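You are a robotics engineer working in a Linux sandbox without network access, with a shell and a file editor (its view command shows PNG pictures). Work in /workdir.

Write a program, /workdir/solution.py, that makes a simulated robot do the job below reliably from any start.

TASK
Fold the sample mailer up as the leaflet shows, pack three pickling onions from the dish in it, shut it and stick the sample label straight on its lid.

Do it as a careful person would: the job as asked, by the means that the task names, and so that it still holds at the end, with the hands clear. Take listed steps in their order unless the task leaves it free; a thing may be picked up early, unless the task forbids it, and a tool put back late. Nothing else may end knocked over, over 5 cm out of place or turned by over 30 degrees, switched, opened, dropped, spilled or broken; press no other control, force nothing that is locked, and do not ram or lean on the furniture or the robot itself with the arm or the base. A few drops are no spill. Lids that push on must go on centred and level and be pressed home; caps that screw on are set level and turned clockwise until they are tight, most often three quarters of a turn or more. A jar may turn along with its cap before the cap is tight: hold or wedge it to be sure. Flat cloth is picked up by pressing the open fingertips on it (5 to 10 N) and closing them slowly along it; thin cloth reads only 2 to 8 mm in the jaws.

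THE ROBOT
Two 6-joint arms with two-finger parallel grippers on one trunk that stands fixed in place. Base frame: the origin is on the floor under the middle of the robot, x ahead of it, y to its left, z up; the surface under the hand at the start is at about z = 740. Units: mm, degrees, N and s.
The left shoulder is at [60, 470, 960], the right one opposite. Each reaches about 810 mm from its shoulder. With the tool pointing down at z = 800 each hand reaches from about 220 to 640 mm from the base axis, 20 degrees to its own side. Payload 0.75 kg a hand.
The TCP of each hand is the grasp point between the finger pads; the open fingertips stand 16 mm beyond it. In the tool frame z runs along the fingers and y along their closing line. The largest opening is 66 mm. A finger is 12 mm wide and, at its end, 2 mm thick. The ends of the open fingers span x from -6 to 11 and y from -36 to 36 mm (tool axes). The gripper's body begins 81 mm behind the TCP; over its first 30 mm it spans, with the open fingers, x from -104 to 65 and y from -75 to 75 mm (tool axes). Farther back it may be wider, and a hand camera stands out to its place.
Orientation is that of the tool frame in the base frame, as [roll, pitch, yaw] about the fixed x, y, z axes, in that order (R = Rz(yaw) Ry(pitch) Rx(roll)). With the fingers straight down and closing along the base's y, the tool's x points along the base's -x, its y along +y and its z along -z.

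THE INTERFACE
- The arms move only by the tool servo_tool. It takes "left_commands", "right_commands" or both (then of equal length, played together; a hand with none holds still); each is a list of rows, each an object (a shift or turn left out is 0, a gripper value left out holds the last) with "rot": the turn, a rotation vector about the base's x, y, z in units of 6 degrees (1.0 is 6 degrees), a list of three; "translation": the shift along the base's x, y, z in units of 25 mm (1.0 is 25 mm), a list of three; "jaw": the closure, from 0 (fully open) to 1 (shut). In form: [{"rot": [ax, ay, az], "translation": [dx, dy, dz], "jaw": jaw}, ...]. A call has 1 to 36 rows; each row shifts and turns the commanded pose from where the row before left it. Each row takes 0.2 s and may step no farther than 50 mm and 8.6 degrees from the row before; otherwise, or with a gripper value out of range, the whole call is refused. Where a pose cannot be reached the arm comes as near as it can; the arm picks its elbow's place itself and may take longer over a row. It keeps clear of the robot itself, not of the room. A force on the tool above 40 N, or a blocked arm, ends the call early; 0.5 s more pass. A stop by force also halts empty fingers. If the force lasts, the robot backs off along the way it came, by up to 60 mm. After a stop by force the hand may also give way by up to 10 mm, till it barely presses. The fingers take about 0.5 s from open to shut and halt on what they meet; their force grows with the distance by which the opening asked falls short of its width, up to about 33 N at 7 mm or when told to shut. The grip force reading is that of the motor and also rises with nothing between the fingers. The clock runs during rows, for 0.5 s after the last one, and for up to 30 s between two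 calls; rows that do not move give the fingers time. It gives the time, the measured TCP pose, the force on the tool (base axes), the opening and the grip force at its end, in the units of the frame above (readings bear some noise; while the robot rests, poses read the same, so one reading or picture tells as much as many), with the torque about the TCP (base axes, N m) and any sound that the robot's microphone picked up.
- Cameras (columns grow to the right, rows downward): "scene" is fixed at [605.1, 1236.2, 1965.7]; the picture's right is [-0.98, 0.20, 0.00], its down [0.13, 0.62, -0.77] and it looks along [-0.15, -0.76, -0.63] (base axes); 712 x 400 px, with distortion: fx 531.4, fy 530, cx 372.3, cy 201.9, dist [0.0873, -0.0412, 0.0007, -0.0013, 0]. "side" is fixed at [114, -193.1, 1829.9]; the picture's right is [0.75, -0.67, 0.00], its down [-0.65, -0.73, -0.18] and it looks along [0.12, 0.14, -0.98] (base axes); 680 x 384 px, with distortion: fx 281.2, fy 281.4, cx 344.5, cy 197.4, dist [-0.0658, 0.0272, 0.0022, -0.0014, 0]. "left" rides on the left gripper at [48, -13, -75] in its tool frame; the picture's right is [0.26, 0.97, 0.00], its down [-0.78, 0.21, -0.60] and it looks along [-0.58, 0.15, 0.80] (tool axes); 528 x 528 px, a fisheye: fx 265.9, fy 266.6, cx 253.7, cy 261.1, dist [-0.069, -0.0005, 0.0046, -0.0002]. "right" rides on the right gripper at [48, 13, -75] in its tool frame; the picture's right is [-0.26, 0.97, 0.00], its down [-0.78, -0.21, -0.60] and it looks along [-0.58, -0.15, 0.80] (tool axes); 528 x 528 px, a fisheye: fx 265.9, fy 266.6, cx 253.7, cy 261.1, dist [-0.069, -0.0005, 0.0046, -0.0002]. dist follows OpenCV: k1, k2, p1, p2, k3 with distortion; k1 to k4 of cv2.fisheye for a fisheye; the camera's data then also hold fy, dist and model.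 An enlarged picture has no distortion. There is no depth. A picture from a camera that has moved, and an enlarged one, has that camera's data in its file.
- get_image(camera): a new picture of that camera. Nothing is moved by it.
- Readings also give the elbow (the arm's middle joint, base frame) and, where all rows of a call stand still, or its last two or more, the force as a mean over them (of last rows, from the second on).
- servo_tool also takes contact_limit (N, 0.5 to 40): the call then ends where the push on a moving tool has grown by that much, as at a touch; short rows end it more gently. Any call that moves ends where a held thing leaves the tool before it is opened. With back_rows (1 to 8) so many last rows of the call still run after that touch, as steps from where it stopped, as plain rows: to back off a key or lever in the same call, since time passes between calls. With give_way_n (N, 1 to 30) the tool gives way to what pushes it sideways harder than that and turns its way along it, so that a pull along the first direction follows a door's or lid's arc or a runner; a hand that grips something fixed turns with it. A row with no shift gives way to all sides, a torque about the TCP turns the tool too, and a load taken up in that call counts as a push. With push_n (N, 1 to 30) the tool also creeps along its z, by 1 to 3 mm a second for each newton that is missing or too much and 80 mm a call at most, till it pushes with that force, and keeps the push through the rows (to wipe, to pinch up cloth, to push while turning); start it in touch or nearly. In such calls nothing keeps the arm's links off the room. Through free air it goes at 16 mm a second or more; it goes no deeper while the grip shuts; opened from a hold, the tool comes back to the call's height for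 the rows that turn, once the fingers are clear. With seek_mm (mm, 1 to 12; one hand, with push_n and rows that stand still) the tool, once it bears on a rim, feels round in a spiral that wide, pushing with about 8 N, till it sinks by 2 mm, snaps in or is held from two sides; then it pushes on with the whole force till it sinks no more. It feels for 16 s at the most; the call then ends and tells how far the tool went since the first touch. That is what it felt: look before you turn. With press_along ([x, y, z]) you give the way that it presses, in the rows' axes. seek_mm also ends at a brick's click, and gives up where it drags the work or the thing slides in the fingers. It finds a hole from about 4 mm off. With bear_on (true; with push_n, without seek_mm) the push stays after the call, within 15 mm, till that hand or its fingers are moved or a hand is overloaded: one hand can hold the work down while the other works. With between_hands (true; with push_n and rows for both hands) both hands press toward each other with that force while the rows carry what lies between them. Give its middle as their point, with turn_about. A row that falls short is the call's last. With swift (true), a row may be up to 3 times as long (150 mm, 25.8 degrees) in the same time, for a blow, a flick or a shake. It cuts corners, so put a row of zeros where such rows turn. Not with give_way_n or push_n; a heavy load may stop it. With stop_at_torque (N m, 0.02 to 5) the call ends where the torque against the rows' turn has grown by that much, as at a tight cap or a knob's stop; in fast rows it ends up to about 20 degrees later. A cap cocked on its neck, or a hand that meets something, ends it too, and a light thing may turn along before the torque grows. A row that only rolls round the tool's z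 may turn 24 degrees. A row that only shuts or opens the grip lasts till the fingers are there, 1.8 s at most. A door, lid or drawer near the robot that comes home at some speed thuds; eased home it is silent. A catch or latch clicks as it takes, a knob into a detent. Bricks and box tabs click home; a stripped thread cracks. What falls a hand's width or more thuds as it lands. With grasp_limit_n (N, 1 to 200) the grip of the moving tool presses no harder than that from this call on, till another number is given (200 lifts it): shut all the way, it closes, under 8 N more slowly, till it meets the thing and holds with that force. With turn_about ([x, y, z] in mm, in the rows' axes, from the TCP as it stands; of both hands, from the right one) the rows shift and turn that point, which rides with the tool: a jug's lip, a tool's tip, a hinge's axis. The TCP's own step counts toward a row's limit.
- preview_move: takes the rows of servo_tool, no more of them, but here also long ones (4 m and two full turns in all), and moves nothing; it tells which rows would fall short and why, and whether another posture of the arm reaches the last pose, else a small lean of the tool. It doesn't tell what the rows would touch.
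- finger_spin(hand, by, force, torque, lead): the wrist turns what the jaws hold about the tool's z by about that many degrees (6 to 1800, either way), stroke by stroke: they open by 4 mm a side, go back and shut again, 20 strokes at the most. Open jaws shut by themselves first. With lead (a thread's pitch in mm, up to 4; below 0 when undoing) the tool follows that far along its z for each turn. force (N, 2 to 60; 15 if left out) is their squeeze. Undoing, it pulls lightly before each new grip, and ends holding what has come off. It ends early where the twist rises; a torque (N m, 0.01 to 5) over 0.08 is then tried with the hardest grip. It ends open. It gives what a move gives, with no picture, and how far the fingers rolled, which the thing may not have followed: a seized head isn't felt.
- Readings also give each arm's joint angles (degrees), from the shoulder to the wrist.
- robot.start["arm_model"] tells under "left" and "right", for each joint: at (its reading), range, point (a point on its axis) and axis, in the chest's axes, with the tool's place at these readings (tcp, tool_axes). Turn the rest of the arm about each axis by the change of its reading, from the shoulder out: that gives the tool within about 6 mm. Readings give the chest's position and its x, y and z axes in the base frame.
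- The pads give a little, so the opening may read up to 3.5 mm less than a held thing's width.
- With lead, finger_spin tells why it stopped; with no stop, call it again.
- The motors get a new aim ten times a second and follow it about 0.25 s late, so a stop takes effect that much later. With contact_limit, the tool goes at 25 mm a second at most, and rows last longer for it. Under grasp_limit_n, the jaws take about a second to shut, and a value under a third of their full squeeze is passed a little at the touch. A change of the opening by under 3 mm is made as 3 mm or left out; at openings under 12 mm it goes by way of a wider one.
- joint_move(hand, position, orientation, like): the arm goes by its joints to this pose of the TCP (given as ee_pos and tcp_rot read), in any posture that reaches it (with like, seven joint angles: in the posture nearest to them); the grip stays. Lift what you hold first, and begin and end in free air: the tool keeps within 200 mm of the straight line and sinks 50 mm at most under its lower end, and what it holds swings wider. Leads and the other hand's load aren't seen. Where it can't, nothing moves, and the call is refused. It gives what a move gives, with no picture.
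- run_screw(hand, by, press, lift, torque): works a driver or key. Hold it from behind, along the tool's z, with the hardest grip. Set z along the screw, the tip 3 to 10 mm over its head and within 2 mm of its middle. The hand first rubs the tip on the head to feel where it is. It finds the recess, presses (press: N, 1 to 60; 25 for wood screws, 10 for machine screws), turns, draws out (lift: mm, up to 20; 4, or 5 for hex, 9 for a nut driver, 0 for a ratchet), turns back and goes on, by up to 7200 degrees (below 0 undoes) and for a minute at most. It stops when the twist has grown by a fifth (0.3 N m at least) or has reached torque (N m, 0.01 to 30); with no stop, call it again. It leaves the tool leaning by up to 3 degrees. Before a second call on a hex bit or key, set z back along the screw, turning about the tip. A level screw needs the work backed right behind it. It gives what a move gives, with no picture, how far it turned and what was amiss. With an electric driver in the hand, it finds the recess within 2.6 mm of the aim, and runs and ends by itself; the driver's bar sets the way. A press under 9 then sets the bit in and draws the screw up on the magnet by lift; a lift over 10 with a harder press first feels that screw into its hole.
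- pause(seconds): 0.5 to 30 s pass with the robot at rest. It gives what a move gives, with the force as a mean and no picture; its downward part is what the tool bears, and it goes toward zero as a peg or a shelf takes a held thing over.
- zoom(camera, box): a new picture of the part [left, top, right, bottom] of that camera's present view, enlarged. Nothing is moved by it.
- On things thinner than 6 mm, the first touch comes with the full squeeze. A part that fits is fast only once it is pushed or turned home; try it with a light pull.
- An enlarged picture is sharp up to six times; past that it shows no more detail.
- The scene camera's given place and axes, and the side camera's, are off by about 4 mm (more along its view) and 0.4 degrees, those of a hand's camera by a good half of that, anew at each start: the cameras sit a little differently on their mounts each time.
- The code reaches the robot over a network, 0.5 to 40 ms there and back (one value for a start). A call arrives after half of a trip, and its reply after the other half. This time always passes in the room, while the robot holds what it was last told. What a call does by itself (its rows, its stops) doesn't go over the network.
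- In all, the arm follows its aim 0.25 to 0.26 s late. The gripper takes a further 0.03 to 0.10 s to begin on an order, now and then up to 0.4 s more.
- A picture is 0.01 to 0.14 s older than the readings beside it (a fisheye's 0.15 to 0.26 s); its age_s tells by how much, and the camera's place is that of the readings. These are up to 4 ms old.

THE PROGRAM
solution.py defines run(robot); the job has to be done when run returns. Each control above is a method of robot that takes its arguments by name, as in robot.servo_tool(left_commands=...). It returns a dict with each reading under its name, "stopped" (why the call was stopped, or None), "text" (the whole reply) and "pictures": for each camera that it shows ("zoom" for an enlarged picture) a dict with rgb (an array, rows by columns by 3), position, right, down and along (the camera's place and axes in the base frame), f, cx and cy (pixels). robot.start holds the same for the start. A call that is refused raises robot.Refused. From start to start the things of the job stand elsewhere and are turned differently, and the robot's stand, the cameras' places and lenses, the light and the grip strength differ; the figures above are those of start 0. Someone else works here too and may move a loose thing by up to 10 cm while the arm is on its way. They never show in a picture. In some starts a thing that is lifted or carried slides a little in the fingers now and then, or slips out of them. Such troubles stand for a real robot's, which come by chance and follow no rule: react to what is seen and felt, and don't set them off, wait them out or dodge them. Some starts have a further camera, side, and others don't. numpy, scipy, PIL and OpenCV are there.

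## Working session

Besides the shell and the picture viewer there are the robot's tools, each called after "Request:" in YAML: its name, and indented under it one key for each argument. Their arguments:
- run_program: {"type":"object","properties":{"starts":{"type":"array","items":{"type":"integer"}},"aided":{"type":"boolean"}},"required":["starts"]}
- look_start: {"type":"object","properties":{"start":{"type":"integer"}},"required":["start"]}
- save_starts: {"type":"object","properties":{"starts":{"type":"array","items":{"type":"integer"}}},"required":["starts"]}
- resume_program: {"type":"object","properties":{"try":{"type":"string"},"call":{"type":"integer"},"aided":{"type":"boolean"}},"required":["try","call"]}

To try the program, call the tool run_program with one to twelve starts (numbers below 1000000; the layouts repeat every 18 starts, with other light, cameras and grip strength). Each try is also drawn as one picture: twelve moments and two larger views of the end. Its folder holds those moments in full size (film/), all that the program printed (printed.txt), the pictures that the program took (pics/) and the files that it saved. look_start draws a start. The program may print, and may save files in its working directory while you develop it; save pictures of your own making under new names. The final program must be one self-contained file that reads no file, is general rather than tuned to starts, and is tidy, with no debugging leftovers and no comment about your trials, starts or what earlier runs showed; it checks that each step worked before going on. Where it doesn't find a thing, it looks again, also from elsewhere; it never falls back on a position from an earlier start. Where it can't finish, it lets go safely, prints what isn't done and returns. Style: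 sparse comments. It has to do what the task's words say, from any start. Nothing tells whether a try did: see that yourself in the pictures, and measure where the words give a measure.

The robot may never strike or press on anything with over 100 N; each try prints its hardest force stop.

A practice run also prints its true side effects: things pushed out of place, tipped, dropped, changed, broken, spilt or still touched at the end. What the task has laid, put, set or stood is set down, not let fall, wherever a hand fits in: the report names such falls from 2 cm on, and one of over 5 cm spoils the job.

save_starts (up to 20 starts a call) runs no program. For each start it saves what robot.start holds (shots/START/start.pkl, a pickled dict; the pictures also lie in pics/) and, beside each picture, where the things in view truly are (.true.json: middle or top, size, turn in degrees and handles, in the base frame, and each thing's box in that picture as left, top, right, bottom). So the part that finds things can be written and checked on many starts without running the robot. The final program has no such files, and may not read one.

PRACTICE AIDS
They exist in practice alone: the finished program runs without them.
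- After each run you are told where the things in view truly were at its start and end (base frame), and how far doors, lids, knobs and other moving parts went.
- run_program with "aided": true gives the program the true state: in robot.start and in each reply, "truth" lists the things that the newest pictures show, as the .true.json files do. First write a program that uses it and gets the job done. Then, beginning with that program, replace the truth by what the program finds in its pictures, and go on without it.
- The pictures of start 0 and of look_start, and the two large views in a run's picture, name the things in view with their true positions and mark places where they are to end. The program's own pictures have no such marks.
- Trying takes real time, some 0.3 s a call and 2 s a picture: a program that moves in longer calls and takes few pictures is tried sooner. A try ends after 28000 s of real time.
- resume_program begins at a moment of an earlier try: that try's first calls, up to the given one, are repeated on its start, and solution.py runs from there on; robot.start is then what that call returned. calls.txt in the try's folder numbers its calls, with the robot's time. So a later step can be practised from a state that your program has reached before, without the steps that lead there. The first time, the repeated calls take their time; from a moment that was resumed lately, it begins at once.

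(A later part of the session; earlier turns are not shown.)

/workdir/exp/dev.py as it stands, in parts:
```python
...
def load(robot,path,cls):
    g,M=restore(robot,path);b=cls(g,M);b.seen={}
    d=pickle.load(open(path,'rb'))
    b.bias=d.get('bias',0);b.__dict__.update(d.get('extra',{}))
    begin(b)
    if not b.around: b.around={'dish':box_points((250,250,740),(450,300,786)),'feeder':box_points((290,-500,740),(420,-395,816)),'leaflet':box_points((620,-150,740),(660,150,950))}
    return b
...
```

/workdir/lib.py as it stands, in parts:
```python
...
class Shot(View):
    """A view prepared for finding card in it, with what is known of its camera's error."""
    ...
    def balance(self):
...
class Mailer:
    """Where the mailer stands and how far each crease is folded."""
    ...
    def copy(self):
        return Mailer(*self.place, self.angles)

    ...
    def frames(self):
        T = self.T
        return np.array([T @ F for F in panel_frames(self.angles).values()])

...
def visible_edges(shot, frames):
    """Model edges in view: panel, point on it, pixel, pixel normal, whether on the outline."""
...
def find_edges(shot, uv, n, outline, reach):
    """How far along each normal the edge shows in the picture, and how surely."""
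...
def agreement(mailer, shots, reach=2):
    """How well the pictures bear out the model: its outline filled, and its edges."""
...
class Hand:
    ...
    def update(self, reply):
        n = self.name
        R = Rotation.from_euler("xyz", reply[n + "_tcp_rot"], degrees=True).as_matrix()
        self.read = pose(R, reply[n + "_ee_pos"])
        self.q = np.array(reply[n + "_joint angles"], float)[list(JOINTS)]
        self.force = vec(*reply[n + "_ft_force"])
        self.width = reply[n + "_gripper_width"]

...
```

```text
truly, parts that move: sample mailer left inner wall turns from 90 (shut) to 0 (open) degrees: 0 at the start, 0 to 109.1 on the way, 86.9 at the end; sample mailer left wall top turns from 90 (shut) to 0 (open) degrees: 0 at the start, -0.8 to 100 on the way, 92.5 at the end; sample mailer left back ear turns from 90 (shut) to 0 (open) degrees: 0 at the start, -58.5 to 161.7 on the way, 89.5 at the end; sample mailer right back ear turns from 90 (shut) to 0 (open) degrees: 0 at the start, -58.5 to 162.1 on the way, 89.5 at the end; sample mailer right outer wall turns from 90 (shut) to 0 (open) degrees: -0 at the start, -0.5 to 90.5 on the way, 89.6 at the end; sample mailer left outer wall turns from 90 (shut) to 0 (open) degrees: -0 at the start, -0.1 to 90.4 on the way, 89.6 at the end; sample mailer back wall turns from 90 (shut) to 0 (open) degrees: -0 at the start, -0 to 103.3 on the way, 91.2 at the end; sample mailer right wall top turns from 90 (shut) to 0 (open) degrees: 0 at the start, -0.1 to 98.3 on the way, 91.9 at the end

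start 114: the program ran to its end; ended at 1189 s after 1017 calls; force stops 0; side effects: none; picture: runs/123_start114/film.png
truly, at the start (base frame, mm): sample mailer middle [257.0, -26.0, 741.0], turned -119.0 degrees; pickling onion middle [319.0, 399.0, 763.0], turned -16.0 degrees; sample mailer inside top [261.0, -28.0, 743.0], turned -119.0 degrees; pickling onion middle [303.0, 324.0, 765.0], turned -16.0 degrees; pickling onion middle [277.0, 253.0, 764.0], turned -16.0 degrees; sample label middle [310.0, -417.0, 815.0], turned -89.0 degrees; sample mailer back wall middle [335.0, -70.0, 741.0], turned to -0.0 degrees (shut 90.0, open 0.0); sample mailer lid middle [412.0, -112.0, 741.0], turned to -0.0 degrees (shut 90.0, open 0.0); sample mailer left back ear middle [392.0, 36.0, 741.0], turned to 0.0 degrees (shut 90.0, open 0.0); sample mailer right back ear middle [276.0, -174.0, 741.0], turned to 0.0 degrees (shut 90.0, open 0.0); sample mailer left lid wing middle [465.0, -15.0, 741.0], turned to 0.0 degrees (shut 90.0, open 0.0); sample mailer right lid wing middle [358.0, -209.0, 741.0], turned to 0.0 degrees (shut 90.0, open 0.0); sample mailer left outer wall middle [321.0, 88.0, 741.0], turned to -0.0 degrees (shut 90.0, open 0.0); sample mailer right outer wall middle [194.0, -141.0, 741.0], turned to -0.0 degrees (shut 90.0, open 0.0); sample mailer tuck flap middle [485.0, -152.0, 741.0], turned to -0.0 degrees (shut 90.0, open 0.0); dish middle [298.0, 326.0, 749.0], turned -16.0 degrees
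truly, at the end (base frame, mm): sample mailer middle [394.0, -26.0, 741.0], turned -85.0 degrees; pickling onion middle [407.0, 31.0, 763.0], turned -175.0 degrees; sample mailer inside top [398.0, -25.0, 743.0], turned -85.0 degrees; pickling onion middle [414.0, -75.0, 764.0], turned -175.0 degrees; sample label middle [405.0, -43.0, 806.0], turned -85.0 degrees; sample mailer left wall top middle [385.0, 69.0, 807.0], turned to 90.4 degrees (shut 90.0, open 0.0); sample mailer left front ear middle [353.0, 66.0, 773.0], turned to 89.5 degrees (shut 90.0, open 0.0); sample mailer right wall top middle [403.0, -120.0, 806.0], turned to 91.9 degrees (shut 90.0, open 0.0); sample mailer right front ear middle [371.0, -123.0, 773.0], turned to 89.5 degrees (shut 90.0, open 0.0); dish middle [274.0, 333.0, 749.0], turned -27.0 degrees; sample mailer left outer wall middle [384.0, 72.0, 774.0], turned to 89.6 degrees (shut 90.0, open 0.0); label feeder middle [347.0, -416.0, 777.0], turned -89.0 degrees; sample mailer left inner wall middle [385.0, 65.0, 774.0], turned to 89.0 degrees (shut 90.0, open 0.0); sample mailer left lid wing middle [387.0, 61.0, 780.0], turned to 90.4 degrees (shut 90.0, open 0.0); sample mailer right outer wall middle [403.0, -124.0, 774.0], turned to 89.6 degrees (shut 90.0, open 0.0); sample mailer right inner wall middle [402.0, -117.0, 774.0], turned to 87.5 degrees (shut 90.0, open 0.0)
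truly, parts that move: sample mailer back wall turns from 90 (shut) to 0 (open) degrees: -0 at the start, -0 to 103.7 on the way, 91.2 at the end; sample mailer lid turns from 90 (shut) to 0 (open) degrees: -0 at the start, -1.1 to 91.5 on the way, 91.2 at the end; sample mailer left back ear turns from 90 (shut) to 0 (open) degrees: 0 at the start, -41.7 to 158.6 on the way, 89.5 at the end; sample mailer right back ear turns from 90 (shut) to 0 (open) degrees: 0 at the start, -41.7 to 162.5 on the way, 89.5 at the end; sample mailer left lid wing turns from 90 (shut) to 0 (open) degrees: 0 at the start, 0 to 172 on the way, 90.4 at the end; sample mailer right lid wing turns from 90 (shut) to 0 (open) degrees: 0 at the start, -6.2 to 172 on the way, 103.1 at the end; sample mailer left outer wall turns from 90 (shut) to 0 (open) degrees: -0 at the start, -0.1 to 90.4 on the way, 89.6 at the end; sample mailer right outer wall turns from 90 (shut) to 0 (open) degrees: -0 at the start, -0.1 to 90.4 on the way, 89.6 at the end

start 120: the program ran to its end; ended at 1183 s after 954 calls; force stops 1, the hardest at 40 N; side effects: none; picture: runs/123_start120/film.png
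truly, at the start (base frame, mm): sample mailer middle [316.0, -47.0, 741.0], turned -95.0 degrees; pickling onion middle [337.0, 317.0, 765.0], turned 68.0 degrees; sample mailer inside top [320.0, -47.0, 743.0], turned -95.0 degrees; pickling onion middle [406.0, 285.0, 764.0], turned 68.0 degrees; pickling onion middle [265.0, 341.0, 763.0], turned 68.0 degrees; sample label middle [273.0, -409.0, 815.0], turned -108.0 degrees; sample mailer back wall middle [405.0, -55.0, 741.0], turned to -0.0 degrees (shut 90.0, open 0.0); sample mailer right outer wall middle [305.0, -177.0, 741.0], turned to -0.0 degrees (shut 90.0, open 0.0); sample mailer right back ear middle [393.0, -174.0, 741.0], turned to 0.0 degrees (shut 90.0, open 0.0); sample mailer front wall middle [228.0, -39.0, 741.0], turned to 0.0 degrees (shut 90.0, open 0.0); sample mailer right wall top middle [301.0, -213.0, 741.0], turned to 0.0 degrees (shut 90.0, open 0.0); sample mailer right front ear middle [218.0, -159.0, 741.0], turned to -0.0 degrees (shut 90.0, open 0.0); sample mailer lid middle [492.0, -62.0, 741.0], turned to -0.0 degrees (shut 90.0, open 0.0); sample mailer left back ear middle [414.0, 65.0, 741.0], turned to 0.0 degrees (shut 90.0, open 0.0); sample mailer right lid wing middle [482.0, -173.0, 741.0], turned to 0.0 degrees (shut 90.0, open 0.0); sample mailer left outer wall middle [327.0, 84.0, 741.0], turned to -0.0 degrees (shut 90.0, open 0.0)
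truly, at the end (base frame, mm): sample mailer middle [397.0, -26.0, 741.0], turned -85.0 degrees; pickling onion middle [410.0, 28.0, 763.0], turned 5.0 degrees; sample mailer inside top [401.0, -25.0, 743.0], turned -85.0 degrees; pickling onion middle [429.0, -43.0, 763.0], turned -20.0 degrees; pickling onion middle [380.0, -28.0, 762.0], turned -174.0 degrees; sample label middle [402.0, -41.0, 806.0], turned -85.0 degrees; sample mailer left wall top middle [388.0, 69.0, 806.0], turned to 91.2 degrees (shut 90.0, open 0.0); dish middle [335.0, 313.0, 749.0], turned 68.0 degrees; sample mailer left front ear middle [357.0, 66.0, 773.0], turned to 89.5 degrees (shut 90.0, open 0.0); label feeder middle [309.0, -421.0, 777.0], turned -108.0 degrees; sample mailer left outer wall middle [388.0, 72.0, 774.0], turned to 89.6 degrees (shut 90.0, open 0.0); sample mailer right wall top middle [405.0, -121.0, 806.0], turned to 94.2 degrees (shut 90.0, open 0.0); sample mailer left inner wall middle [389.0, 65.0, 774.0], turned to 88.2 degrees (shut 90.0, open 0.0); sample mailer left lid wing middle [390.0, 61.0, 780.0], turned to 90.6 degrees (shut 90.0, open 0.0); sample mailer right outer wall middle [406.0, -124.0, 774.0], turned to 89.6 degrees (shut 90.0, open 0.0); sample mailer right inner wall middle [405.0, -117.0, 774.0], turned to 85.2 degrees (shut 90.0, open 0.0)
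truly, parts that move: sample mailer back wall turns from 90 (shut) to 0 (open) degrees: -0 at the start, -0 to 104.2 on the way, 91.2 at the end; sample mailer right outer wall turns from 90 (shut) to 0 (open) degrees: -0 at the start, -0.3 to 90.4 on the way, 89.6 at the end; sample mailer right back ear turns from 90 (shut) to 0 (open) degrees: 0 at the start, -43.2 to 161.7 on the way, 89.5 at the end; sample mailer front wall turns from 90 (shut) to 0 (open) degrees: 0 at the start, 0 to 154.8 on the way, 89.2 at the end; sample mailer right wall top turns from 90 (shut) to 0 (open) degrees: 0 at the start, 0 to 99.6 on the way, 94.2 at the end; sample mailer right front ear turns from 90 (shut) to 0 (open) degrees: -0 at the start, -50.9 to 159.6 on the way, 89.5 at the end; sample mailer lid turns from 90 (shut) to 0 (open) degrees: -0 at the start, -0.7 to 91.5 on the way, 91.2 at the end; sample mailer left back ear turns from 90 (shut) to 0 (open) degrees: 0 at the start, -43.2 to 160.4 on the way, 89.5 at the end

start 123: the program ran to its end; ended at 519 s after 458 calls; force stops 0; side effects: none; picture: runs/123_start123/film.png
truly, at the start (base frame, mm): sample mailer middle [329.0, 24.0, 741.0], turned -114.0 degrees; pickling onion middle [259.0, 331.0, 764.0], turned -97.0 degrees; sample mailer inside top [332.0, 22.0, 743.0], turned -114.0 degrees; pickling onion middle [333.0, 317.0, 765.0], turned -97.0 degrees; pickling onion middle [409.0, 313.0, 763.0], turned -97.0 degrees; sample label middle [319.0, -429.0, 815.0], turned -53.0 degrees; dish middle [334.0, 322.0, 749.0], turned -97.0 degrees; sample mailer right outer wall middle [275.0, -95.0, 741.0], turned to -0.0 degrees (shut 90.0, open 0.0); sample mailer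 right wall top middle [260.0, -128.0, 741.0], turned to 0.0 degrees (shut 90.0, open 0.0); sample mailer right front ear middle [199.0, -49.0, 741.0], turned to -0.0 degrees (shut 90.0, open 0.0); sample mailer right back ear middle [359.0, -121.0, 741.0], turned to 0.0 degrees (shut 90.0, open 0.0); sample mailer right inner wall middle [246.0, -160.0, 741.0], turned to 0.0 degrees (shut 90.0, open 0.0); sample mailer left inner wall middle [412.0, 208.0, 741.0], turned to 0.0 degrees (shut 90.0, open 0.0); sample mailer front wall middle [248.0, 61.0, 741.0], turned to 0.0 degrees (shut 90.0, open 0.0); sample mailer back wall middle [410.0, -13.0, 741.0], turned to -0.0 degrees (shut 90.0, open 0.0); sample mailer left wall top middle [397.0, 176.0, 741.0], turned to 0.0 degrees (shut 90.0, open 0.0)
truly, at the end (base frame, mm): sample mailer middle [378.0, -7.0, 741.0], turned -91.0 degrees; pickling onion middle [259.0, 331.0, 764.0], turned -97.0 degrees; sample mailer inside top [382.0, -7.0, 743.0], turned -91.0 degrees; pickling onion middle [333.0, 317.0, 765.0], turned -97.0 degrees; pickling onion middle [409.0, 313.0, 763.0], turned -97.0 degrees; sample label middle [319.0, -429.0, 815.0], turned -53.0 degrees; sample mailer right inner wall middle [376.0, -209.0, 742.0], turned to -0.0 degrees (shut 90.0, open 0.0); sample mailer right front ear middle [304.0, -124.0, 769.0], turned to -19.7 degrees (shut 90.0, open 0.0); sample mailer left inner wall middle [381.0, 195.0, 742.0], turned to 0.1 degrees (shut 90.0, open 0.0); sample mailer right wall top middle [376.0, -174.0, 742.0], turned to 0.8 degrees (shut 90.0, open 0.0); dish middle [334.0, 322.0, 749.0], turned -97.0 degrees; sample mailer left wall top middle [380.0, 160.0, 742.0], turned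 to -0.0 degrees (shut 90.0, open 0.0); sample mailer left front ear middle [339.0, 86.0, 778.0], turned to 95.6 degrees (shut 90.0, open 0.0); sample mailer right outer wall middle [376.0, -138.0, 742.0], turned to 0.0 degrees (shut 90.0, open 0.0); sample mailer left outer wall middle [380.0, 124.0, 742.0], turned to 0.0 degrees (shut 90.0, open 0.0); sample mailer right lid wing middle [458.0, -119.0, 859.0], turned to -1.6 degrees (shut 90.0, open 0.0)
truly, parts that move: sample mailer right outer wall turns from 90 (shut) to 0 (open) degrees: -0 at the start, -0.1 to 1.1 on the way, 0 at the end; sample mailer right wall top turns from 90 (shut) to 0 (open) degrees: 0 at the start, 0 to 1.1 on the way, 0.8 at the end; sample mailer right front ear turns from 90 (shut) to 0 (open) degrees: -0 at the start, -44.1 to 21.4 on the way, -19.7 at the end; sample mailer right back ear turns from 90 (shut) to 0 (open) degrees: 0 at the start, -41.2 to 0.1 on the way, -19.1 at the end; sample mailer right inner wall turns from 90 (shut) to 0 (open) degrees: 0 at the start, 0 to 0 on the way, -0 at the end; sample mailer left inner wall turns from 90 (shut) to 0 (open) degrees: 0 at the start, 0 to 0.9 on the way, 0.1 at the end; sample mailer front wall turns from 90 (shut) to 0 (open) degrees: 0 at the start, 0 to 152.6 on the way, 74.4 at the end; sample mailer back wall turns from 90 (shut) to 0 (open) degrees: -0 at the start, -0 to 102.9 on the way, 78.3 at the end
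Not done: folding the mailer, packing the onions, shutting the lid, sticking on the label (it did not hold).

start 110: the program ran to its end; ended at 1249 s after 1041 calls; force stops 0; side effects: none; picture: runs/123_start110/film.png
truly, at the start (base frame, mm): sample mailer middle [288.0, 27.0, 741.0], turned -80.0 degrees; pickling onion middle [400.0, 262.0, 763.0], turned -157.0 degrees; sample mailer inside top [292.0, 27.0, 743.0], turned -80.0 degrees; pickling onion middle [341.0, 402.0, 764.0], turned -157.0 degrees; pickling onion middle [365.0, 330.0, 765.0], turned -157.0 degrees; sample label middle [334.0, -396.0, 815.0], turned -107.0 degrees; sample mailer right outer wall middle [310.0, -102.0, 741.0], turned to -0.0 degrees (shut 90.0, open 0.0); sample mailer front wall middle [200.0, 11.0, 741.0], turned to 0.0 degrees (shut 90.0, open 0.0); sample mailer back wall middle [375.0, 42.0, 741.0], turned to -0.0 degrees (shut 90.0, open 0.0); dish middle [370.0, 332.0, 749.0], turned -157.0 degrees; sample mailer left back ear middle [353.0, 160.0, 741.0], turned to 0.0 degrees (shut 90.0, open 0.0); sample mailer left inner wall middle [252.0, 226.0, 741.0], turned to 0.0 degrees (shut 90.0, open 0.0); sample mailer right front ear middle [222.0, -107.0, 741.0], turned to -0.0 degrees (shut 90.0, open 0.0); sample mailer right back ear middle [395.0, -76.0, 741.0], turned to 0.0 degrees (shut 90.0, open 0.0); sample mailer left wall top middle [259.0, 191.0, 741.0], turned to 0.0 degrees (shut 90.0, open 0.0); sample mailer right wall top middle [317.0, -138.0, 741.0], turned to 0.0 degrees (shut 90.0, open 0.0)
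truly, at the end (base frame, mm): sample mailer middle [396.0, -23.0, 741.0], turned -80.0 degrees; pickling onion middle [401.0, 34.0, 762.0], turned 12.0 degrees; sample mailer inside top [400.0, -23.0, 743.0], turned -80.0 degrees; pickling onion middle [428.0, -71.0, 764.0], turned 11.0 degrees; pickling onion middle [382.0, -25.0, 763.0], turned 10.0 degrees; sample label middle [408.0, -40.0, 806.0], turned -79.0 degrees; sample mailer left wall top middle [379.0, 70.0, 806.0], turned to 92.6 degrees (shut 90.0, open 0.0); sample mailer left front ear middle [348.0, 65.0, 773.0], turned to 89.5 degrees (shut 90.0, open 0.0); sample mailer left outer wall middle [378.0, 74.0, 774.0], turned to 89.6 degrees (shut 90.0, open 0.0); label feeder middle [371.0, -406.0, 777.0], turned -107.0 degrees; sample mailer left inner wall middle [380.0, 67.0, 774.0], turned to 86.8 degrees (shut 90.0, open 0.0); sample mailer left lid wing middle [382.0, 61.0, 780.0], turned to 93.3 degrees (shut 90.0, open 0.0); sample mailer right wall top middle [413.0, -117.0, 807.0], turned to 88.6 degrees (shut 90.0, open 0.0); dish middle [375.0, 334.0, 749.0], turned -154.0 degrees; sample mailer right outer wall middle [414.0, -120.0, 774.0], turned to 89.6 degrees (shut 90.0, open 0.0); sample mailer right inner wall middle [413.0, -113.0, 775.0], turned to 90.7 degrees (shut 90.0, open 0.0)
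truly, parts that move: sample mailer right outer wall turns from 90 (shut) to 0 (open) degrees: -0 at the start, -0.9 to 90.5 on the way, 89.6 at the end; sample mailer front wall turns from 90 (shut) to 0 (open) degrees: 0 at the start, 0 to 155.4 on the way, 89.2 at the end; sample mailer back wall turns from 90 (shut) to 0 (open) degrees: -0 at the start, -0 to 104.3 on the way, 91.2 at the end; sample mailer left back ear turns from 90 (shut) to 0 (open) degrees: 0 at the start, -40.5 to 160.7 on the way, 89.5 at the end; sample mailer left inner wall turns from 90 (shut) to 0 (open) degrees: 0 at the start, -0.3 to 108 on the way, 86.8 at the end; sample mailer right front ear turns from 90 (shut) to 0 (open) degrees: -0 at the start, -52.6 to 160.5 on the way, 89.5 at the end; sample mailer right back ear turns from 90 (shut) to 0 (open) degrees: 0 at the start, -40.5 to 160.7 on the way, 89.5 at the end; sample mailer left wall top turns from 90 (shut) to 0 (open) degrees: 0 at the start, -0.8 to 99.5 on the way, 92.6 at the end

start 117: the program ran to its end; ended at 1078 s after 904 calls; force stops 1, the hardest at 40 N; side effects: none; picture: runs/123_start117/film.png
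truly, at the start (base frame, mm): sample mailer middle [274.0, -52.0, 741.0], turned -61.0 degrees; pickling onion middle [382.0, 271.0, 765.0], turned -108.0 degrees; sample mailer inside top [277.0, -50.0, 743.0], turned -61.0 degrees; pickling onion middle [312.0, 299.0, 764.0], turned -108.0 degrees; pickling onion middle [456.0, 251.0, 763.0], turned -108.0 degrees; sample label middle [395.0, -406.0, 815.0], turned -113.0 degrees; sample mailer right outer wall middle [337.0, -166.0, 741.0], turned to -0.0 degrees (shut 90.0, open 0.0); sample mailer right wall top middle [355.0, -198.0, 741.0], turned to 0.0 degrees (shut 90.0, open 0.0); sample mailer right back ear middle [409.0, -114.0, 741.0], turned to 0.0 degrees (shut 90.0, open 0.0); sample mailer right front ear middle [255.0, -199.0, 741.0], turned to -0.0 degrees (shut 90.0, open 0.0); sample mailer back wall middle [352.0, -9.0, 741.0], turned to -0.0 degrees (shut 90.0, open 0.0); sample mailer right inner wall middle [372.0, -229.0, 741.0], turned to 0.0 degrees (shut 90.0, open 0.0); sample mailer front wall middle [196.0, -95.0, 741.0], turned to 0.0 degrees (shut 90.0, open 0.0); dish middle [384.0, 275.0, 749.0], turned -108.0 degrees; sample mailer right lid wing middle [482.0, -63.0, 741.0], turned to 0.0 degrees (shut 90.0, open 0.0); sample mailer left lid wing middle [374.0, 131.0, 741.0], turned to 0.0 degrees (shut 90.0, open 0.0)
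truly, at the end (base frame, mm): sample mailer middle [375.0, -67.0, 741.0], turned -90.0 degrees; pickling onion middle [382.0, 271.0, 765.0], turned -108.0 degrees; sample mailer inside top [379.0, -67.0, 743.0], turned -90.0 degrees; pickling onion middle [312.0, 299.0, 764.0], turned -108.0 degrees; pickling onion middle [456.0, 251.0, 763.0], turned -108.0 degrees; sample label middle [395.0, -406.0, 815.0], turned -113.0 degrees; sample mailer left wall top middle [374.0, 72.0, 796.0], turned to 38.9 degrees (shut 90.0, open 0.0); sample mailer left inner wall middle [374.0, 41.0, 808.0], turned to 72.7 degrees (shut 90.0, open 0.0); sample mailer right inner wall middle [376.0, -269.0, 743.0], turned to -0.1 degrees (shut 90.0, open 0.0); sample mailer right wall top middle [376.0, -234.0, 742.0], turned to 0.5 degrees (shut 90.0, open 0.0); sample mailer left front ear middle [336.0, 30.0, 777.0], turned to 85.7 degrees (shut 90.0, open 0.0); sample mailer right front ear middle [337.0, -163.0, 777.0], turned to 87.0 degrees (shut 90.0, open 0.0); sample mailer left outer wall middle [374.0, 52.0, 767.0], turned to 51.5 degrees (shut 90.0, open 0.0); sample mailer left lid wing middle [435.0, 45.0, 862.0], turned to 0.1 degrees (shut 90.0, open 0.0); sample mailer right lid wing middle [436.0, -178.0, 862.0], turned to 0.5 degrees (shut 90.0, open 0.0); dish middle [384.0, 275.0, 749.0], turned -108.0 degrees
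truly, parts that move: sample mailer right outer wall turns from 90 (shut) to 0 (open) degrees: -0 at the start, -0.1 to 1.8 on the way, 0.4 at the end; sample mailer right wall top turns from 90 (shut) to 0 (open) degrees: 0 at the start, 0 to 1.1 on the way, 0.5 at the end; sample mailer right back ear turns from 90 (shut) to 0 (open) degrees: 0 at the start, -44.8 to 160 on the way, 86.1 at the end; sample mailer right front ear turns from 90 (shut) to 0 (open) degrees: -0 at the start, -20.5 to 161.7 on the way, 87 at the end; sample mailer back wall turns from 90 (shut) to 0 (open) degrees: -0 at the start, -0 to 102.7 on the way, 88 at the end; sample mailer right inner wall turns from 90 (shut) to 0 (open) degrees: 0 at the start, -0.1 to 0 on the way, -0.1 at the end; sample mailer front wall turns from 90 (shut) to 0 (open) degrees: 0 at the start, 0 to 144.6 on the way, 77.6 at the end; sample mailer right lid wing turns from 90 (shut) to 0 (open) degrees: 0 at the start, -10 to 26.9 on the way, 0.5 at the end
Not done: folding the mailer, packing the onions, shutting the lid, sticking on the label (it did not hold).

start 119: the program ran to its end; ended at 540 s after 478 calls; force stops 0; side effects: none; picture: runs/123_start119/film.png
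truly, at the start (base frame, mm): sample mailer middle [288.0, 25.0, 741.0], turned -72.0 degrees; pickling onion middle [439.0, 284.0, 763.0], turned -105.0 degrees; sample mailer inside top [292.0, 27.0, 743.0], turned -72.0 degrees; pickling onion middle [293.0, 324.0, 764.0], turned -105.0 degrees; pickling onion middle [364.0, 299.0, 765.0], turned -105.0 degrees; sample label middle [257.0, -368.0, 815.0], turned -108.0 degrees; sample mailer right outer wall middle [329.0, -99.0, 741.0], turned to -0.0 degrees (shut 90.0, open 0.0); sample mailer right front ear middle [242.0, -116.0, 741.0], turned to -0.0 degrees (shut 90.0, open 0.0); sample mailer front wall middle [204.0, -2.0, 741.0], turned to 0.0 degrees (shut 90.0, open 0.0); sample mailer right wall top middle [340.0, -133.0, 741.0], turned to 0.0 degrees (shut 90.0, open 0.0); dish middle [366.0, 304.0, 749.0], turned -105.0 degrees; sample mailer right back ear middle [409.0, -62.0, 741.0], turned to 0.0 degrees (shut 90.0, open 0.0); sample mailer right inner wall middle [351.0, -167.0, 741.0], turned to 0.0 degrees (shut 90.0, open 0.0); sample mailer back wall middle [373.0, 53.0, 741.0], turned to -0.0 degrees (shut 90.0, open 0.0); sample mailer left lid wing middle [421.0, 186.0, 741.0], turned to 0.0 degrees (shut 90.0, open 0.0); sample mailer left back ear middle [334.0, 167.0, 741.0], turned to 0.0 degrees (shut 90.0, open 0.0)
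truly, at the end (base frame, mm): sample mailer middle [381.0, -53.0, 741.0], turned -92.0 degrees; pickling onion middle [439.0, 285.0, 763.0], turned -105.0 degrees; sample mailer inside top [385.0, -53.0, 743.0], turned -92.0 degrees; pickling onion middle [293.0, 324.0, 764.0], turned -105.0 degrees; pickling onion middle [364.0, 300.0, 765.0], turned -105.0 degrees; sample label middle [257.0, -368.0, 815.0], turned -108.0 degrees; label feeder middle [294.0, -380.0, 777.0], turned -108.0 degrees; sample mailer right inner wall middle [375.0, -255.0, 742.0], turned to -0.1 degrees (shut 90.0, open 0.0); sample mailer left inner wall middle [386.0, 149.0, 742.0], turned to 0.0 degrees (shut 90.0, open 0.0); sample mailer right front ear middle [304.0, -169.0, 769.0], turned to -18.8 degrees (shut 90.0, open 0.0); sample mailer right wall top middle [376.0, -220.0, 742.0], turned to 0.6 degrees (shut 90.0, open 0.0); sample mailer left wall top middle [385.0, 114.0, 742.0], turned to 0.6 degrees (shut 90.0, open 0.0); sample mailer left front ear middle [341.0, 39.0, 778.0], turned to 98.6 degrees (shut 90.0, open 0.0); sample mailer right lid wing middle [443.0, -165.0, 861.0], turned to -1.5 degrees (shut 90.0, open 0.0); dish middle [366.0, 304.0, 749.0], turned -105.0 degrees; sample mailer right outer wall middle [377.0, -184.0, 742.0], turned to 0.0 degrees (shut 90.0, open 0.0)
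truly, parts that move: sample mailer right outer wall turns from 90 (shut) to 0 (open) degrees: -0 at the start, -0.1 to 1.2 on the way, 0 at the end; sample mailer right front ear turns from 90 (shut) to 0 (open) degrees: -0 at the start, -42.1 to 21.2 on the way, -18.8 at the end; sample mailer front wall turns from 90 (shut) to 0 (open) degrees: 0 at the start, 0 to 151.7 on the way, 73.3 at the end; sample mailer right wall top turns from 90 (shut) to 0 (open) degrees: 0 at the start, 0 to 1.1 on the way, 0.6 at the end; sample mailer right back ear turns from 90 (shut) to 0 (open) degrees: 0 at the start, -66.9 to 0 on the way, -31.2 at the end; sample mailer right inner wall turns from 90 (shut) to 0 (open) degrees: 0 at the start, -0.1 to 0 on the way, -0.1 at the end; sample mailer back wall turns from 90 (shut) to 0 (open) degrees: -0 at the start, -0 to 103.8 on the way, 86 at the end; sample mailer left lid wing turns from 90 (shut) to 0 (open) degrees: 0 at the start, 0 to 0.2 on the way, -0 at the end
Not done: folding the mailer, packing the onions, shutting the lid, sticking on the label (it did not hold).

start 121: the program ran to its end; ended at 586 s after 514 calls; force stops 1, the hardest at 40 N; side effects: none; picture: runs/123_start121/film.png
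truly, at the start (base frame, mm): sample mailer middle [324.0, -72.0, 741.0], turned -81.0 degrees; pickling onion middle [346.0, 261.0, 765.0], turned -86.0 degrees; sample mailer inside top [328.0, -72.0, 743.0], turned -81.0 degrees; pickling onion middle [271.0, 261.0, 764.0], turned -86.0 degrees; pickling onion middle [422.0, 270.0, 763.0], turned -86.0 degrees; sample label middle [254.0, -446.0, 815.0], turned -94.0 degrees; sample mailer front wall middle [236.0, -87.0, 741.0], turned to 0.0 degrees (shut 90.0, open 0.0); sample mailer right front ear middle [257.0, -205.0, 741.0], turned to -0.0 degrees (shut 90.0, open 0.0); sample mailer left front ear middle [218.0, 32.0, 741.0], turned to -0.0 degrees (shut 90.0, open 0.0); sample mailer left inner wall middle [291.0, 127.0, 741.0], turned to 0.0 degrees (shut 90.0, open 0.0); sample mailer right outer wall middle [345.0, -202.0, 741.0], turned to -0.0 degrees (shut 90.0, open 0.0); sample mailer back wall middle [412.0, -58.0, 741.0], turned to -0.0 degrees (shut 90.0, open 0.0); dish middle [346.0, 265.0, 749.0], turned -86.0 degrees; sample mailer left outer wall middle [302.0, 57.0, 741.0], turned to -0.0 degrees (shut 90.0, open 0.0); sample mailer left wall top middle [297.0, 92.0, 741.0], turned to 0.0 degrees (shut 90.0, open 0.0); sample mailer right wall top middle [351.0, -237.0, 741.0], turned to 0.0 degrees (shut 90.0, open 0.0)
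truly, at the end (base frame, mm): sample mailer middle [373.0, -43.0, 741.0], turned -90.0 degrees; pickling onion middle [346.0, 261.0, 765.0], turned -86.0 degrees; sample mailer inside top [377.0, -43.0, 743.0], turned -90.0 degrees; pickling onion middle [271.0, 261.0, 764.0], turned -86.0 degrees; pickling onion middle [422.0, 270.0, 763.0], turned -86.0 degrees; sample label middle [254.0, -446.0, 815.0], turned -94.0 degrees; sample mailer left inner wall middle [374.0, 159.0, 742.0], turned to 0.0 degrees (shut 90.0, open 0.0); dish middle [346.0, 265.0, 749.0], turned -86.0 degrees; sample mailer right inner wall middle [373.0, -245.0, 742.0], turned to -0.0 degrees (shut 90.0, open 0.0); sample mailer left wall top middle [374.0, 124.0, 742.0], turned to -0.0 degrees (shut 90.0, open 0.0); sample mailer left front ear middle [330.0, 52.0, 779.0], turned to 89.3 degrees (shut 90.0, open 0.0); sample mailer right wall top middle [373.0, -210.0, 742.0], turned to 0.7 degrees (shut 90.0, open 0.0); sample mailer right front ear middle [329.0, -134.0, 779.0], turned to 98.3 degrees (shut 90.0, open 0.0); sample mailer left outer wall middle [374.0, 88.0, 742.0], turned to 0.1 degrees (shut 90.0, open 0.0); sample mailer right outer wall middle [373.0, -174.0, 742.0], turned to 0.0 degrees (shut 90.0, open 0.0); sample mailer left lid wing middle [452.0, 68.0, 860.0], turned to 0.1 degrees (shut 90.0, open 0.0)
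truly, parts that move: sample mailer front wall turns from 90 (shut) to 0 (open) degrees: 0 at the start, 0 to 152.6 on the way, 69.8 at the end; sample mailer right front ear turns from 90 (shut) to 0 (open) degrees: -0 at the start, -43.8 to 167.6 on the way, 98.3 at the end; sample mailer left front ear turns from 90 (shut) to 0 (open) degrees: -0 at the start, -49.6 to 165.9 on the way, 89.3 at the end; sample mailer left inner wall turns from 90 (shut) to 0 (open) degrees: 0 at the start, 0 to 0.8 on the way, 0 at the end; sample mailer right outer wall turns from 90 (shut) to 0 (open) degrees: -0 at the start, -0.1 to 1.3 on the way, 0 at the end; sample mailer back wall turns from 90 (shut) to 0 (open) degrees: -0 at the start, -0 to 104 on the way, 79.8 at the end; sample mailer left outer wall turns from 90 (shut) to 0 (open) degrees: -0 at the start, -0.1 to 1.1 on the way, 0.1 at the end; sample mailer left wall top turns from 90 (shut) to 0 (open) degrees: 0 at the start, -0.7 to 0.9 on the way, -0 at the end
Not done: folding the mailer, packing the onions, shutting the lid, sticking on the label (it did not hold).

start 124: the program ran to its end; ended at 1233 s after 1050 calls; force stops 5, the hardest at 54 N; side effects: none; picture: runs/123_start124/film.png
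truly, at the start (base frame, mm): sample mailer middle [251.0, -28.0, 741.0], turned -77.0 degrees; pickling onion middle [300.0, 266.0, 763.0], turned 99.0 degrees; sample mailer inside top [255.0, -27.0, 743.0], turned -77.0 degrees; pickling onion middle [374.0, 282.0, 765.0], turned 99.0 degrees; pickling onion middle [450.0, 288.0, 764.0], turned 99.0 degrees; sample label middle [319.0, -439.0, 815.0], turned -66.0 degrees; dish middle [375.0, 277.0, 749.0], turned 99.0 degrees; sample mailer back wall middle [338.0, -7.0, 741.0], turned to -0.0 degrees (shut 90.0, open 0.0); sample mailer right outer wall middle [281.0, -155.0, 741.0], turned to -0.0 degrees (shut 90.0, open 0.0); sample mailer right back ear middle [364.0, -124.0, 741.0], turned to 0.0 degrees (shut 90.0, open 0.0); sample mailer front wall middle [165.0, -49.0, 741.0], turned to 0.0 degrees (shut 90.0, open 0.0); sample mailer left lid wing middle [397.0, 121.0, 741.0], turned to 0.0 degrees (shut 90.0, open 0.0); sample mailer right wall top middle [290.0, -190.0, 741.0], turned to 0.0 degrees (shut 90.0, open 0.0); sample mailer right front ear middle [194.0, -165.0, 741.0], turned to -0.0 degrees (shut 90.0, open 0.0); sample mailer right inner wall middle [298.0, -225.0, 741.0], turned to 0.0 degrees (shut 90.0, open 0.0); sample mailer lid middle [422.0, 13.0, 741.0], turned to -0.0 degrees (shut 90.0, open 0.0)
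truly, at the end (base frame, mm): sample mailer middle [461.0, -198.0, 823.0], turned -49.0 degrees; pickling onion middle [274.0, -326.0, 758.0], turned -71.0 degrees; sample mailer inside top [459.0, -200.0, 825.0], turned -49.0 degrees; pickling onion middle [367.0, -224.0, 755.0], turned -99.0 degrees; pickling onion middle [309.0, -225.0, 759.0], turned 95.0 degrees; sample label middle [319.0, -439.0, 815.0], turned -66.0 degrees; sample mailer tuck flap middle [296.0, -343.0, 821.0], turned to -20.0 degrees (shut 90.0, open 0.0); sample mailer lid middle [358.0, -289.0, 827.0], turned to -19.9 degrees (shut 90.0, open 0.0); sample mailer right lid wing middle [431.0, -373.0, 828.0], turned to -1.1 degrees (shut 90.0, open 0.0); sample mailer back wall middle [419.0, -235.0, 855.0], turned to 91.1 degrees (shut 90.0, open 0.0); sample mailer left lid wing middle [284.0, -206.0, 827.0], turned to 0.2 degrees (shut 90.0, open 0.0); label feeder middle [354.0, -424.0, 777.0], turned -66.0 degrees; sample mailer left back ear middle [367.0, -154.0, 834.0], turned to 89.5 degrees (shut 90.0, open 0.0); sample mailer right wall top middle [482.0, -307.0, 790.0], turned to 93.0 degrees (shut 90.0, open 0.0); dish middle [375.0, 277.0, 749.0], turned 99.0 degrees; sample mailer left wall top middle [356.0, -164.0, 790.0], turned to 88.2 degrees (shut 90.0, open 0.0)
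truly, parts that move: sample mailer back wall turns from 90 (shut) to 0 (open) degrees: -0 at the start, -0 to 103.6 on the way, 91.1 at the end; sample mailer right outer wall turns from 90 (shut) to 0 (open) degrees: -0 at the start, -0.5 to 90.4 on the way, 89.6 at the end; sample mailer right back ear turns from 90 (shut) to 0 (open) degrees: 0 at the start, -60 to 161.4 on the way, 89.5 at the end; sample mailer front wall turns from 90 (shut) to 0 (open) degrees: 0 at the start, 0 to 154.7 on the way, 90.4 at the end; sample mailer left lid wing turns from 90 (shut) to 0 (open) degrees: 0 at the start, -0.1 to 2.6 on the way, 0.2 at the end; sample mailer right wall top turns from 90 (shut) to 0 (open) degrees: 0 at the start, 0 to 99.6 on the way, 93 at the end; sample mailer right front ear turns from 90 (shut) to 0 (open) degrees: -0 at the start, -50.3 to 159.7 on the way, 89.5 at the end; sample mailer right inner wall turns from 90 (shut) to 0 (open) degrees: 0 at the start, -0.1 to 109.4 on the way, 86.3 at the end
Not done: shutting the lid, sticking on the label (a hand met something on its way: stopped in row 3 (right hand): the force on the tool passed its limit at 54 N (the readings are from after the stop); the commanded pose is now the measured one).

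start 125: the program ran to its end; ended at 1622 s after 1391 calls; force stops 0; side effects: none; picture: runs/123_start125/film.png
truly, at the start (base frame, mm): sample mailer middle [231.0, 23.0, 741.0], turned -91.0 degrees; pickling onion middle [349.0, 339.0, 765.0], turned 30.0 degrees; sample mailer inside top [235.0, 23.0, 743.0], turned -91.0 degrees; pickling onion middle [308.0, 403.0, 763.0], turned 30.0 degrees; pickling onion middle [383.0, 271.0, 764.0], turned 30.0 degrees; sample label middle [311.0, -379.0, 815.0], turned -124.0 degrees; dish middle [345.0, 337.0, 749.0], turned 30.0 degrees; sample mailer right back ear middle [315.0, -99.0, 741.0], turned to 0.0 degrees (shut 90.0, open 0.0); sample mailer back wall middle [320.0, 21.0, 741.0], turned to -0.0 degrees (shut 90.0, open 0.0); sample mailer right outer wall middle [228.0, -108.0, 741.0], turned to -0.0 degrees (shut 90.0, open 0.0); sample mailer right wall top middle [227.0, -144.0, 741.0], turned to 0.0 degrees (shut 90.0, open 0.0); sample mailer right lid wing middle [405.0, -92.0, 741.0], turned to 0.0 degrees (shut 90.0, open 0.0); sample mailer lid middle [407.0, 19.0, 741.0], turned to -0.0 degrees (shut 90.0, open 0.0); sample mailer right inner wall middle [226.0, -179.0, 741.0], turned to 0.0 degrees (shut 90.0, open 0.0); sample mailer front wall middle [142.0, 25.0, 741.0], turned to -0.0 degrees (shut 90.0, open 0.0); sample mailer left back ear middle [321.0, 141.0, 741.0], turned to 0.0 degrees (shut 90.0, open 0.0)
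truly, at the end (base frame, mm): sample mailer middle [385.0, -30.0, 741.0], turned -83.0 degrees; pickling onion middle [358.0, -2.0, 761.0], turned 28.0 degrees; sample mailer inside top [389.0, -30.0, 743.0], turned -83.0 degrees; pickling onion middle [362.0, -94.0, 760.0], turned 86.0 degrees; sample label middle [397.0, -45.0, 807.0], turned -83.0 degrees; sample mailer left wall top middle [374.0, 64.0, 806.0], turned to 91.4 degrees (shut 90.0, open 0.0); label feeder middle [343.0, -400.0, 777.0], turned -124.0 degrees; sample mailer left front ear middle [343.0, 61.0, 773.0], turned to 89.5 degrees (shut 90.0, open 0.0); sample mailer left outer wall middle [374.0, 68.0, 774.0], turned to 89.6 degrees (shut 90.0, open 0.0); sample mailer right wall top middle [397.0, -125.0, 806.0], turned to 90.7 degrees (shut 90.0, open 0.0); sample mailer right front ear middle [365.0, -128.0, 773.0], turned to 89.5 degrees (shut 90.0, open 0.0); sample mailer left inner wall middle [375.0, 61.0, 774.0], turned to 88.0 degrees (shut 90.0, open 0.0); sample mailer left lid wing middle [376.0, 55.0, 780.0], turned to 92.3 degrees (shut 90.0, open 0.0); sample mailer right outer wall middle [397.0, -128.0, 774.0], turned to 89.6 degrees (shut 90.0, open 0.0); dish middle [347.0, 341.0, 749.0], turned 31.0 degrees; sample mailer right inner wall middle [396.0, -121.0, 774.0], turned to 88.7 degrees (shut 90.0, open 0.0)
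truly, parts that move: sample mailer right back ear turns from 90 (shut) to 0 (open) degrees: 0 at the start, -47.5 to 160.2 on the way, 89.5 at the end; sample mailer back wall turns from 90 (shut) to 0 (open) degrees: -0 at the start, -0 to 104.3 on the way, 91.2 at the end; sample mailer right outer wall turns from 90 (shut) to 0 (open) degrees: -0 at the start, -0.6 to 90.4 on the way, 89.6 at the end; sample mailer right wall top turns from 90 (shut) to 0 (open) degrees: 0 at the start, 0 to 99.7 on the way, 90.7 at the end; sample mailer right lid wing turns from 90 (shut) to 0 (open) degrees: 0 at the start, -7.5 to 172 on the way, 91.6 at the end; sample mailer lid turns from 90 (shut) to 0 (open) degrees: -0 at the start, -3.7 to 91.5 on the way, 91.2 at the end; sample mailer right inner wall turns from 90 (shut) to 0 (open) degrees: 0 at the start, -0.1 to 105.9 on the way, 88.7 at the end; sample mailer front wall turns from 90 (shut) to 0 (open) degrees: -0 at the start, -0 to 152 on the way, 89.2 at the end
```

```bash
cd /workdir; for n in 123 119 121; do echo "### $n"; grep "^look.*attempt\|^look.* ear \|^over\|^bear\|^== \|ear[LR] " runs/123_start$n/log.txt | sed -n '/raise_front/,$p' | sed 's/ at \[.*//' | cut -c1-200 | head -18; done
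```

```text
### 123
== 2 raise_front
bear 171 153.6 25.9
over f153 b51 frontearR-44
look18 attempt [379 -11 -90] err [-0.  -4.6 -0.3] sup 917 front=90/nan~1 back=50/nan~0 frontearR=-20/-20~2 frontearL=-22/-23~2
== 3 square_back
bear 171 153.1 29.0
over w-9 backearR-41 l-3 b51
look20 attempt [379 -11 -90] err [-0.9 -4.5 -0.5] sup 743 back=86/nan~0 backearR=-21/nan~2 wingR=-1/-2~2 backearL=-20/nan~1
== 4 earsL
frontearL frontearL164 f76 b86
look22 ear [381  -8 -90] err [-1.4 -4.  -0.4] sup 446 front=77/76~1 frontearL=89/89~4
backearL backearL159 f76 b78
look23 ear [381  -9 -90] err [-0.6 -4.5 -0.4] sup 469 back=78/78~0 backearL=85/86~2
look24 attempt [378 -10 -91] err [-1.9 -4.3 -0.5] sup 721 front=91/nan~5 back=78/nan~0 backearL=84/nan~3 frontearL=-1/89~2
== 5 earsL
frontearL frontearL167 f74 b78
look26 ear [381  -7 -91] err [-0.8 -3.9 -0.6] sup 433 front=87/74~7 frontearL=-0/95~2
look27 attempt [379 -10 -91] err [-1.  -4.8  0.2] sup 736 front=93/nan~7 back=78/nan~0 backearL=85/nan~3 frontearL=-1/95~2
### 119
== 2 raise_front
bear 168 153.9 23.7
over f152 b51 frontearR-42
look15 attempt [391   4 -91] err [-1.8  3.1  0.2] sup 872 front=87/nan~1 back=50/nan~0 frontearR=-19/-19~2 frontearL=-20/-21~2
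== 3 square_back
bear 171 152.9 32.7
over w-4 backearR-40 l-0 b51
look19 attempt [374  -2 -89] err [-2.1  2.2  0.8] sup 691 back=85/nan~0 backearR=-20/nan~2 wingR=1/1~2 backearL=-19/nan~2
== 4 square_back
bear 171 159.0 24.9
over w-5 backearR-67 l-0 b51
look21 attempt [373  -1 -89] err [-2.5  2.4  0. ] sup 692 back=91/nan~0 backearR=-33/nan~2 wingR=-2/-2~2 backearL=-33/nan~3
== 5 earsL
frontearL frontearL166 f76 b88
look25 ear [382 -49 -91] err [-0.8  3.1  0.1] sup 459 front=94/74~3 frontearL=86/90~7
backearL backearL160 f74 b86
look26 ear [382 -49 -91] err [-0.9  3.1  0.2] sup 485 front=93/74 back=86/86~0 backearL=88/87~3
look27 attempt [379 -50 -91] err [-1.5  2.6  0.1] sup 727 front=82/nan~4 back=86/nan~0 backearL=87/nan~2 frontearL=-0/90~2
### 121
== 2 raise_front
bear 168 153.3 25.8
over f153 b51 frontearR-44
look17 attempt [389 -40 -90] err [-0.2  2.5  0.6] sup 828 front=89/nan~1 back=50/nan~0 frontearR=-19/-20~2 frontearL=-22/-23~3
== 3 square_back
bear 168 151.9 31.4
over w-11 backearR-41 l-2 b51
look21 attempt [377 -43 -90] err [-1.2  1.7  0.2] sup 654 back=85/nan~0 backearR=-20/nan~3 wingR=-1/-2~2 backearL=-21/nan~2
== 4 earsL
frontearL frontearL166 f75 b86
look23 ear [378 -41 -90] err [-0.6  1.8  0.2] sup 329 front=77/75~3 frontearL=0/90~3
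backearL backearL161 f75 b80
look24 ear [378 -41 -90] err [-0.6  1.6  0.2] sup 394 back=80/80~0 backearL=87/87~2 frontearL=0/90
look25 attempt [374 -43 -90] err [-2.1  1.6  1. ] sup 631 front=74/nan~1 back=80/nan~0 backearL=85/nan~3 frontearL=88/90~3
== 5 earsR
frontearR frontearR166 f75 b80
look27 ear [377 -46 -90] err [-1.2  2.1  1.1] sup 398 front=74/74~1 frontearR=84/91~8
backearR backearR161 f74 b80
```

```bash
cd /workdir; cat > lkx.py <<'E'
import pickle,sys,cv2,numpy as np
import lib as S
from lib import *
np.set_printoptions(precision=1,suppress=True,linewidth=220)
def loadlook(d,n):
    k=pickle.load(open(f'{d}/looks/{n}.pkl','rb'));src={}
    for name,v in k['src'].items():
        c=Hand if name in('left','right') else FixedCamera
        o=c.__new__(c);o.__dict__.update(v);src[name]=o
    shots=[]
    for s in k['shots']:
        o=Shot.__new__(Shot);o.__dict__.update(s);o.rgb=cv2.imdecode(s['rgb'],1);o.source=src[s['src']];o.balance();shots.append(o)
    M=Mailer(0,0,0);M.__dict__.update(k['M']);return M,k['t'],shots
def draw(M,shots,path='v/a.png',H=520,W=1600):
    ims=[]
    for s in shots:
        f=H/s.rgb.shape[0];im=np.ascontiguousarray(cv2.resize(s.rgb,None,fx=f,fy=f)[...,::-1])[:H]
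        p,l,uv,n,o=visible_edges(s,M.frames())
        if len(uv):
            d,w=find_edges(s,uv,n,o,3)
            for q,ww,oo in zip(uv,w,o): cv2.circle(im,tuple(np.rint(q*f).astype(int).tolist()),1,(0,255,0) if ww>0.2 else ((0,0,255) if oo else (255,0,0)),-1)
        ims.append(im)
    rows=[[]]
    for im in ims:
        if sum(i.shape[1] for i in rows[-1])+im.shape[1]>W: rows.append([])
        rows[-1].append(im)
    out=np.zeros((H*len(rows),max(sum(i.shape[1] for i in r) for r in rows),3),np.uint8)
    for j,r in enumerate(rows):
        h=np.hstack(r);out[H*j:H*j+h.shape[0],:h.shape[1]]=h
    cv2.imwrite(path,out)
if __name__=='__main__':
    M,t,shots=loadlook(sys.argv[1],sys.argv[2]);print([s.src for s in shots],t)
    G=M.copy();G.angles.update({a.split('=')[0]:float(a.split('=')[1]) for a in sys.argv[3:]})
    for m in(M,G): print([round(agreement(m,[s],4),1) for s in shots],[round(agreement(m,[s],2),1) for s in shots])
    draw(G,shots)
E
python3 lkx.py runs/123_start123 24 front=76 frontearL=89
```

```text
['scene', 'side', 'left', 'right'] {'at': (380.0, -6.0, 742.0, -90.0, 0), 'tilt': 0, 'frontearR': -19.9, 'innerR': -0.0, 'innerL': 0.2, 'topR': 0.9, 'topL': -0.0, 'frontearL': 89.1, 'outerR': 0.0, 'outerL': -0.0, 'wingR': -1.7}
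[np.float64(578.3), np.float64(472.0), np.float64(538.3), np.float64(542.2)] [np.float64(576.2), np.float64(472.0), np.float64(522.3), np.float64(539.4)]
[np.float64(546.0), np.float64(473.1), np.float64(555.4), np.float64(554.5)] [np.float64(545.4), np.float64(467.6), np.float64(543.6), np.float64(554.5)]
```

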